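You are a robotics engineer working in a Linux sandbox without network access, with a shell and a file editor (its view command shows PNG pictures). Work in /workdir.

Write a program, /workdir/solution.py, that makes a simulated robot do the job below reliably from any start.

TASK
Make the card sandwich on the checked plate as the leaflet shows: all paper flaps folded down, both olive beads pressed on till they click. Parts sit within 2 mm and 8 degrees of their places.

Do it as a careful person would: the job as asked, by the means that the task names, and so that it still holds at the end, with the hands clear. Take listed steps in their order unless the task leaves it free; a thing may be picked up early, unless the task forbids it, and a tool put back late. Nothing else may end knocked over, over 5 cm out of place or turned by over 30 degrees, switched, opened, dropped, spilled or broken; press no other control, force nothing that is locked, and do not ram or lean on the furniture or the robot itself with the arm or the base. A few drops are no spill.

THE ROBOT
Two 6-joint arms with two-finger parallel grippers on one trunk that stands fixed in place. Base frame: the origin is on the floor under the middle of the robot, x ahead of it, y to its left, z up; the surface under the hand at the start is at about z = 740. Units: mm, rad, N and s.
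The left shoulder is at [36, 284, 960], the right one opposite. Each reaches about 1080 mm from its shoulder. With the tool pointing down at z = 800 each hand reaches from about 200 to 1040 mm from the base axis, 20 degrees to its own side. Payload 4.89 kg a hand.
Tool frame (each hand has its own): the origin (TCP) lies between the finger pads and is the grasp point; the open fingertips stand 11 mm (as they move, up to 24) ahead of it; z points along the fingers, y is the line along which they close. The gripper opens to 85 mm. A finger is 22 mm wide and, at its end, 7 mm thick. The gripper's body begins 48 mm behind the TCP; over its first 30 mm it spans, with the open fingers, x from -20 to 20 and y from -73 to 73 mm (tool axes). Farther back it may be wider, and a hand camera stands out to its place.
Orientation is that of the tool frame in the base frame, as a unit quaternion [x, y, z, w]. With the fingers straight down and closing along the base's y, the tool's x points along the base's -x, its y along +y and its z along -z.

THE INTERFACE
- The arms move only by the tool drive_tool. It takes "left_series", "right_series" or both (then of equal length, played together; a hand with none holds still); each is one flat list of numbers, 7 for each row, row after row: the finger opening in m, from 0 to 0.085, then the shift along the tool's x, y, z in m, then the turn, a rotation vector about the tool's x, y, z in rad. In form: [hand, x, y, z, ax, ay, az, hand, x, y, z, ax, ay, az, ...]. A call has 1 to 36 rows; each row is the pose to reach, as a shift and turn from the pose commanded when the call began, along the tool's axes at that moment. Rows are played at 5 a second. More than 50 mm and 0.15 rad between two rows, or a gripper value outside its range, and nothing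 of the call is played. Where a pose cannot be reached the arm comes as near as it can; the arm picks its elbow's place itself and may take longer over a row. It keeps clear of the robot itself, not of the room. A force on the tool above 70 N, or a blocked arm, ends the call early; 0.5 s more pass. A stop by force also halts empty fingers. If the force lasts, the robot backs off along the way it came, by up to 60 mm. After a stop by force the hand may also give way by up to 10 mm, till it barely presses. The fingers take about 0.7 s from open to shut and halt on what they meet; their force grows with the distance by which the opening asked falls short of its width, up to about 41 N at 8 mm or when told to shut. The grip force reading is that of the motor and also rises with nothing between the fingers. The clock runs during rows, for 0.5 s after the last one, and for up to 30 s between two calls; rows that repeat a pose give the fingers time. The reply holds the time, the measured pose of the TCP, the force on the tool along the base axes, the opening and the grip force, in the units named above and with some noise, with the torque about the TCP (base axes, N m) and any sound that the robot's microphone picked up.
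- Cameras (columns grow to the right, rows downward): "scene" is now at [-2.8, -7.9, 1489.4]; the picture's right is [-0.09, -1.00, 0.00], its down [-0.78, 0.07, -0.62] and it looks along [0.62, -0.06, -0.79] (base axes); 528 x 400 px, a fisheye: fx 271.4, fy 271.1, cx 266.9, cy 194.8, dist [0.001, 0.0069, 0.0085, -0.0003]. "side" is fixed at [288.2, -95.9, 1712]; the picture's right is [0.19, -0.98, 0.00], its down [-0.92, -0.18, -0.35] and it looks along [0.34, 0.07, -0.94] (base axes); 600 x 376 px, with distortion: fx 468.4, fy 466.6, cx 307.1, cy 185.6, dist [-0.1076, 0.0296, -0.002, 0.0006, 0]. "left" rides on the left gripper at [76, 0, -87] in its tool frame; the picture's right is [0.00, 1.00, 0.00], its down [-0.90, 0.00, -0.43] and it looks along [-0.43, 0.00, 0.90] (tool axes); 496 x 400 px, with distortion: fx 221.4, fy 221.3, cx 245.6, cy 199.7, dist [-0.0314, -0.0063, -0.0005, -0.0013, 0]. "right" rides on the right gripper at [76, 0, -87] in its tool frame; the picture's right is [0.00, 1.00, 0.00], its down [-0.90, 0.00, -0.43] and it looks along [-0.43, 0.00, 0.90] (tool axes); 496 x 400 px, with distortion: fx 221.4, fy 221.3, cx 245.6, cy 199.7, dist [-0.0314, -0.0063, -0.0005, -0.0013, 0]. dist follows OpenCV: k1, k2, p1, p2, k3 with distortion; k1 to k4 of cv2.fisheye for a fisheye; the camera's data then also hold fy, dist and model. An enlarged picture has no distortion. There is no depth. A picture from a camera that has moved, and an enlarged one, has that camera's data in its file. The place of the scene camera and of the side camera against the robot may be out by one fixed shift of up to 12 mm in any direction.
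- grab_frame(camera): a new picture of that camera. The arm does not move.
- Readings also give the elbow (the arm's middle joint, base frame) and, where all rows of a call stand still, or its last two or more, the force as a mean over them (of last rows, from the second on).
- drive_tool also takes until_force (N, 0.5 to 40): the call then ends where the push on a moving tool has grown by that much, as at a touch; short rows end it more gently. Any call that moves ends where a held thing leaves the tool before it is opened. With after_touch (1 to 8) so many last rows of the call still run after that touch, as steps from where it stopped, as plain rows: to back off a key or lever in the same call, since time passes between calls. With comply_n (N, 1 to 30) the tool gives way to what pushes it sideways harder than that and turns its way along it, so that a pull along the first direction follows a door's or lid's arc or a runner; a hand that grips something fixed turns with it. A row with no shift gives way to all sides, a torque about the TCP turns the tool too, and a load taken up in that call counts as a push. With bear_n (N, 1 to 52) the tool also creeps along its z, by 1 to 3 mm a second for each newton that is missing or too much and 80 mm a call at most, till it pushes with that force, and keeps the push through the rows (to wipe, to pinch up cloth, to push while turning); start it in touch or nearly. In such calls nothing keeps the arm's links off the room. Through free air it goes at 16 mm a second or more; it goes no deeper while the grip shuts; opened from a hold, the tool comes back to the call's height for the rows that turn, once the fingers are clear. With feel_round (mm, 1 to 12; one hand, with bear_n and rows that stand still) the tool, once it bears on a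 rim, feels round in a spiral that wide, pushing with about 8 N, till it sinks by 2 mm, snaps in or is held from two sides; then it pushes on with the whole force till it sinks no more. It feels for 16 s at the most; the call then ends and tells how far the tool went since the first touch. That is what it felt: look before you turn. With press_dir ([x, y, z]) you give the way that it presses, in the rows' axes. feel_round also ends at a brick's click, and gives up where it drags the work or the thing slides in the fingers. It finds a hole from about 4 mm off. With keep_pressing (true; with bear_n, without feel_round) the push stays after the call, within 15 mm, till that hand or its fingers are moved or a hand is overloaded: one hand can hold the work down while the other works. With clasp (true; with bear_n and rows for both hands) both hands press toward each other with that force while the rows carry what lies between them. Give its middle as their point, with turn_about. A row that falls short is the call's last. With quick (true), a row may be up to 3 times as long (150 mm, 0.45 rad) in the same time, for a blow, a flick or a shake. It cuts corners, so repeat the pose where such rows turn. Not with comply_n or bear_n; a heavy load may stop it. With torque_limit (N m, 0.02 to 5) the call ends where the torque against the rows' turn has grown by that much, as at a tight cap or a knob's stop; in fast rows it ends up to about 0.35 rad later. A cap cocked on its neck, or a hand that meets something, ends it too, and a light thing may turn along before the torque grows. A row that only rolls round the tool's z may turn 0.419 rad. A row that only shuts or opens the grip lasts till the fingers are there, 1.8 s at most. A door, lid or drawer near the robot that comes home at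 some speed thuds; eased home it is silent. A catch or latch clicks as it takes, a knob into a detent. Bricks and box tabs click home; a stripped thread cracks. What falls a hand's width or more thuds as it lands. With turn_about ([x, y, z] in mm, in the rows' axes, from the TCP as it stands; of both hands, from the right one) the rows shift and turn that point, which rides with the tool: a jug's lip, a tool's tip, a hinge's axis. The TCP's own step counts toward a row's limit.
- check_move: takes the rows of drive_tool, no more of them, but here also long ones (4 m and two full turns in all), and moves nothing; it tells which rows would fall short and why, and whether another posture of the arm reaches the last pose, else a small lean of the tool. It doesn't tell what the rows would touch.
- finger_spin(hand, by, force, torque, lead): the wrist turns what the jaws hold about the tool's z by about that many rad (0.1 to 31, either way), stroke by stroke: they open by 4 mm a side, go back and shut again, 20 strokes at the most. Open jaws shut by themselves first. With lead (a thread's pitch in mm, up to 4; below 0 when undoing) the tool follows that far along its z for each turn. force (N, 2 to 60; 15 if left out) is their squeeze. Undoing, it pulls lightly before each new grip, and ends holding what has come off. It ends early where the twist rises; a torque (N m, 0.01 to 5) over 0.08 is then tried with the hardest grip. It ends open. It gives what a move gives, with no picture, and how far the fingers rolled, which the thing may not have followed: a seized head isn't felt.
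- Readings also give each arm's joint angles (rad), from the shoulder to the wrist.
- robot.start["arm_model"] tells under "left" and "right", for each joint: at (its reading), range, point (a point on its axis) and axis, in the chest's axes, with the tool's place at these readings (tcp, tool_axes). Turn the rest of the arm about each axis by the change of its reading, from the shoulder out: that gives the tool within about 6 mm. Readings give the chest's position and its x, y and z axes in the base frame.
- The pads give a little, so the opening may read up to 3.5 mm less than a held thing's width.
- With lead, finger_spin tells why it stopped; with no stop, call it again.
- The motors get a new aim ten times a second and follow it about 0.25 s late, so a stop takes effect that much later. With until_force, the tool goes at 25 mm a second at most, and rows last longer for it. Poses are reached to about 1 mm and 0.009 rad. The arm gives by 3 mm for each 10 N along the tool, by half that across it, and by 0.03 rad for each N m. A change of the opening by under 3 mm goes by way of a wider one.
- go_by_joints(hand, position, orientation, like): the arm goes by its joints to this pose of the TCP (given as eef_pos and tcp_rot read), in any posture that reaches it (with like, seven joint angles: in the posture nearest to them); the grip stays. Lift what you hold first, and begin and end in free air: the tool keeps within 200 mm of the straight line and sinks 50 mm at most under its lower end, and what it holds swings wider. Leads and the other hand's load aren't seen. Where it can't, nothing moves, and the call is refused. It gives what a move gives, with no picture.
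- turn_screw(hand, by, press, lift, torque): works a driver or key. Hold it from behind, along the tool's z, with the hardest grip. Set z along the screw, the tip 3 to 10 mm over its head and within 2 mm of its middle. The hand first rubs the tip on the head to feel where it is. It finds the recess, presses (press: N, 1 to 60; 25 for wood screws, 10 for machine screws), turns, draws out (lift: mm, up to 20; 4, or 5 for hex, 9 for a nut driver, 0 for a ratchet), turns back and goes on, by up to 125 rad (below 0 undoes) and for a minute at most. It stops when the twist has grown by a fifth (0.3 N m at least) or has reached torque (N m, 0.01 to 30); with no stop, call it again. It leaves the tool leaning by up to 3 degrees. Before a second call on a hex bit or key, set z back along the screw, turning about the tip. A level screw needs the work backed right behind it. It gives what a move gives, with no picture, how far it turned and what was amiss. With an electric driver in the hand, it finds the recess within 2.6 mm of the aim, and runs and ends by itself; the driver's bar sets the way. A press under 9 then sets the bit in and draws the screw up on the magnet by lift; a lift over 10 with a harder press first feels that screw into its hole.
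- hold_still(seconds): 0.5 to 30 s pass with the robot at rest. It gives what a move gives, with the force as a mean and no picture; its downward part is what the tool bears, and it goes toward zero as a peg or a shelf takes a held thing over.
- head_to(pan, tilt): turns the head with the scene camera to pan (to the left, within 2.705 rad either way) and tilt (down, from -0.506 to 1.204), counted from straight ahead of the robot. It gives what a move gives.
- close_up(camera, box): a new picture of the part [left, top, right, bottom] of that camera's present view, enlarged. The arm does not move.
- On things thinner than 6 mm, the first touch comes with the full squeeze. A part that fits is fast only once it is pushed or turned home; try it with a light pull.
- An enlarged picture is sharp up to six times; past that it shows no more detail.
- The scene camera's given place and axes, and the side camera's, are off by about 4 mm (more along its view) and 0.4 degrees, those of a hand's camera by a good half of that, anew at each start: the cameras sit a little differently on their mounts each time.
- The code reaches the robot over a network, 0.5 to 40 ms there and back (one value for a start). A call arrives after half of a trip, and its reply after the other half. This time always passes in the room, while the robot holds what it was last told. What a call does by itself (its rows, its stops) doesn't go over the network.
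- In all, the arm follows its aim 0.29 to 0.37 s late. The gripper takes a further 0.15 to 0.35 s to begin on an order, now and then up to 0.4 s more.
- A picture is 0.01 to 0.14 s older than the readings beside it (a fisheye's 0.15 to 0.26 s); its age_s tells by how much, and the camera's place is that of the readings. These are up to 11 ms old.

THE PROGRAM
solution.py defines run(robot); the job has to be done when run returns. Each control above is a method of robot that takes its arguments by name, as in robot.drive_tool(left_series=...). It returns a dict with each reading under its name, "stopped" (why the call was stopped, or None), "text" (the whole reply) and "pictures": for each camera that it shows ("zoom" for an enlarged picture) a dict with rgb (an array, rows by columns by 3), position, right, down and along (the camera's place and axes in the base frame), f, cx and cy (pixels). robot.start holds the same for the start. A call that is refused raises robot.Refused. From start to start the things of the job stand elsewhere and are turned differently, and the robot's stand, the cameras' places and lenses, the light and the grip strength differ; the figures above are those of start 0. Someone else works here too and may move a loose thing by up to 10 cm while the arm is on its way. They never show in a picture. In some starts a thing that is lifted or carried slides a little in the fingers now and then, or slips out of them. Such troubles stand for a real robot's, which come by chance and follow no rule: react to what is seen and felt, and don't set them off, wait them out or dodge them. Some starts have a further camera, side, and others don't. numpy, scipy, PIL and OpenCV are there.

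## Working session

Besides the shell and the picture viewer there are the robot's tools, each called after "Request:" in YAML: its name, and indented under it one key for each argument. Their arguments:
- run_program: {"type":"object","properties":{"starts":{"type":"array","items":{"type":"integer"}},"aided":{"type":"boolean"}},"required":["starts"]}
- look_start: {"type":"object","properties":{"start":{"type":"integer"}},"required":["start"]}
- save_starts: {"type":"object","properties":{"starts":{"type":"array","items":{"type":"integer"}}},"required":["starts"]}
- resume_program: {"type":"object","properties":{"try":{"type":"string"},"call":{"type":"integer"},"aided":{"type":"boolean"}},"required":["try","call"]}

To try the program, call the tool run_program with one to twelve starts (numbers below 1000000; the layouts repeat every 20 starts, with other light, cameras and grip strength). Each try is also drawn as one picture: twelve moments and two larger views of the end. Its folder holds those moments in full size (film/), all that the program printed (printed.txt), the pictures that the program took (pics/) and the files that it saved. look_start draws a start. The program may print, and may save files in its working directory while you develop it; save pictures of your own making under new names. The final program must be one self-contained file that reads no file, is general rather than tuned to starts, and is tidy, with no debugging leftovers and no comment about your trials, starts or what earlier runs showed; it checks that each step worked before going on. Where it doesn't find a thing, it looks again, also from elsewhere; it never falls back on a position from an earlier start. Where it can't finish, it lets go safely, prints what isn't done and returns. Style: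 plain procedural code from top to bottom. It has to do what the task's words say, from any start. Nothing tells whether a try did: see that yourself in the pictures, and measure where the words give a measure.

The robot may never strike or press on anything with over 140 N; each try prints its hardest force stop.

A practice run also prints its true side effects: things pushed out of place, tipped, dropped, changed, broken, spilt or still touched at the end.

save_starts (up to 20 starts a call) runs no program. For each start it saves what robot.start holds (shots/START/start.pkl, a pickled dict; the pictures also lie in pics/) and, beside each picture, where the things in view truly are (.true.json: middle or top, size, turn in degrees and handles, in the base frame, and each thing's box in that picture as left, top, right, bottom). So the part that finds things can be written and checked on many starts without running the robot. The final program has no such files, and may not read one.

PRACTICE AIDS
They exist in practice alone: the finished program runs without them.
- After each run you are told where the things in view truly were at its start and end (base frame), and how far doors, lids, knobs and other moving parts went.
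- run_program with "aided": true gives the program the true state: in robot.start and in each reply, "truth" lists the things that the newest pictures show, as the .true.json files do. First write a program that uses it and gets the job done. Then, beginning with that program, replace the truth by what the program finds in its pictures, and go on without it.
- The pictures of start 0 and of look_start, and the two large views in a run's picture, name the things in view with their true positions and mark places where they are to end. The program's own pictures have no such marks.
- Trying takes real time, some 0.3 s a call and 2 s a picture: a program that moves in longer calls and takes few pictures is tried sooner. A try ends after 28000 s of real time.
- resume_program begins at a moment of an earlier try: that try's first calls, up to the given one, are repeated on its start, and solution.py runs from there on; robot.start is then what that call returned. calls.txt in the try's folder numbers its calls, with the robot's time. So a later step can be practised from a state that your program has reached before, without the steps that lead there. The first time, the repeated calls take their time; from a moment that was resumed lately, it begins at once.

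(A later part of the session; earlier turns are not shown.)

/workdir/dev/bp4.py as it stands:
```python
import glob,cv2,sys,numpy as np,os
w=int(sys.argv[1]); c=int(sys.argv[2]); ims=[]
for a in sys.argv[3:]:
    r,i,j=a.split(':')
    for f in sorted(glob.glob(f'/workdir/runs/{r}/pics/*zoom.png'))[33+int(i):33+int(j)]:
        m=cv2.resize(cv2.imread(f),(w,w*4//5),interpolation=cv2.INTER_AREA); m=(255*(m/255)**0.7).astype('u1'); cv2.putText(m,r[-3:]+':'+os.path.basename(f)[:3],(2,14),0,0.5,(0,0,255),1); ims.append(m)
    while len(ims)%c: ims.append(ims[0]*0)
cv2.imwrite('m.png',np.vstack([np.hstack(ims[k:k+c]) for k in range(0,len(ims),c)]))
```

View /workdir/dev/m.png

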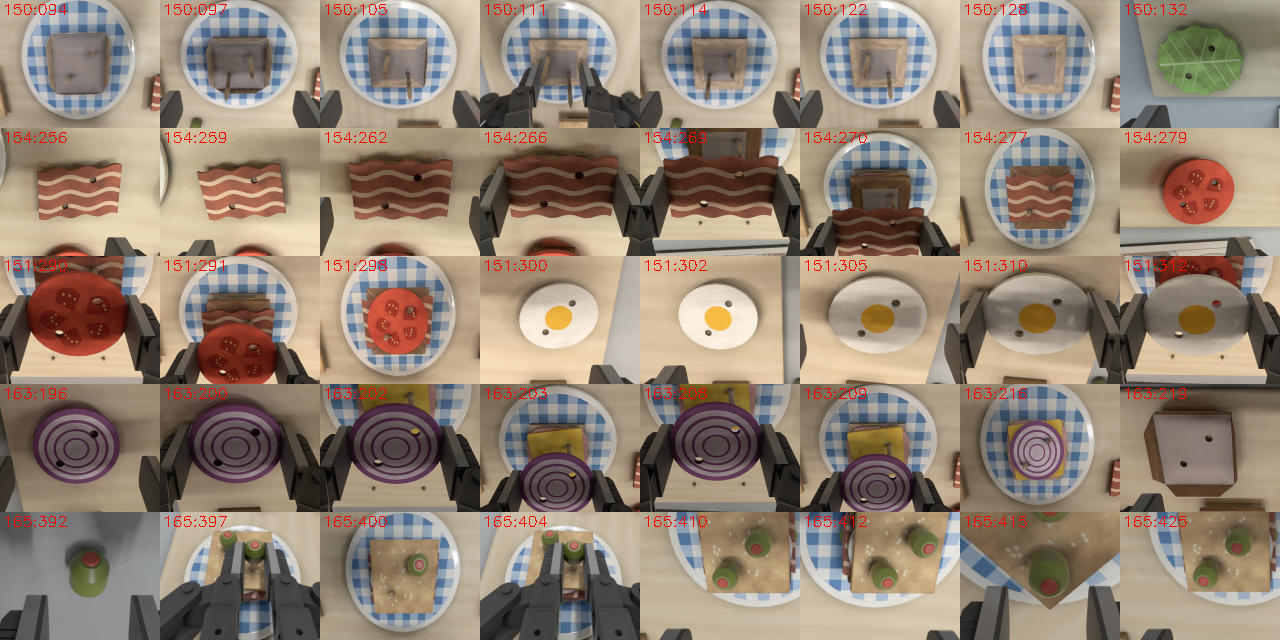

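```bash
cd /workdir/dev; python bp4.py 160 6 050_start154:47:53 050_start151:65:71; cd ..; cmp solution.py dev/final_050.py && echo same; python -m py_compile solution.py && echo compiles; grep -n -i "dbg\|start [0-9]\|trial\|\.pkl\|open(" solution.py; sed -n 703,724p solution.py; tail -n 18 solution.py; sed -n '/^33[5-9] /p;/^34[0-6] /p' runs/051_start160/calls.txt | cut -c1-120
```

```text
same
compiles


def bead_shows(hand, middle):
    """Whether the hand's camera sees a bead at this place."""
    view = look(hand, middle, 25)
    blob = blob_at(view, middle)
    return blob is not None and np.linalg.norm(blob["middle"] - project(view, middle)) < 4 * blob["scale"]


def measure_bead(hand, point, _):
    """Middle and axis of a loose bead near the point, or None."""
    views = look_twice(hand, point, 40)
    bead = fit_bead(views, point)
    if not bead or any(np.linalg.norm(bead[0] - seat_of(side)) < 8 for side in state["beads on"]):
        return None
    if bead[0][0] < state["leaflet"]:
        return bead
    # This far back, only its height and a third view tell a bead from the olives printed on the leaflet.
    travel(hand, make_pose(bead[0] + [-60, 0, 115]), settle=2)
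    return bead if bead[0][2] < TABLE + 24 and bead_shows(hand, bead[0]) else None


        steps.remove(f"{side} bead")


def run(robot):
    state.update({"robot": robot, "reply": robot.start, "clicked": False, "visited": [], "beads on": [],
                  "fix": {}, "white": {}, "maps": {}, "aim": {hand: np.zeros(6) for hand in SIDE},
                  "opening": dict.fromkeys(SIDE, 85.0), "leaflet": np.inf})
    state["aim"] = {hand: measured(hand) for hand in SIDE}
    state["lens"] = {hand: robot.grab_frame(camera=hand)["pictures"][hand] for hand in SIDE}
    steps = [*CARDS, "pale bread flaps", "dark bread flaps", "left bead", "right bead"]
    try:
        make_sandwich(steps)
    except (Unfinished, robot.Refused, np.linalg.LinAlgError) as trouble:
        print(f"Stopped: {trouble}. Not done: {', '.join(steps)}.")
    for hand in SIDE:
        if holding(hand):
            set_down(hand, state["source"])
        park(hand)
335 515.4 s drive_tool
336 517.5 s drive_tool
337 518.9 s drive_tool
338 522.6 s drive_tool
339 524.1 s drive_tool
340 525.1 s drive_tool
341 527.2 s drive_tool
342 527.2 s close_up
343 528.8 s drive_tool
344 528.8 s close_up
345 531.6 s drive_tool
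346 531.6 s close_up
```

View /workdir/dev/m.png

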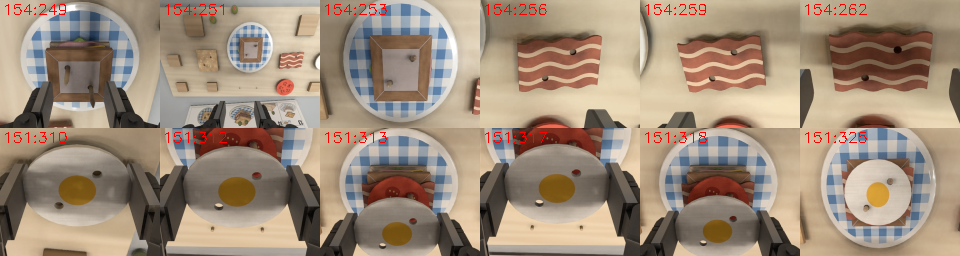

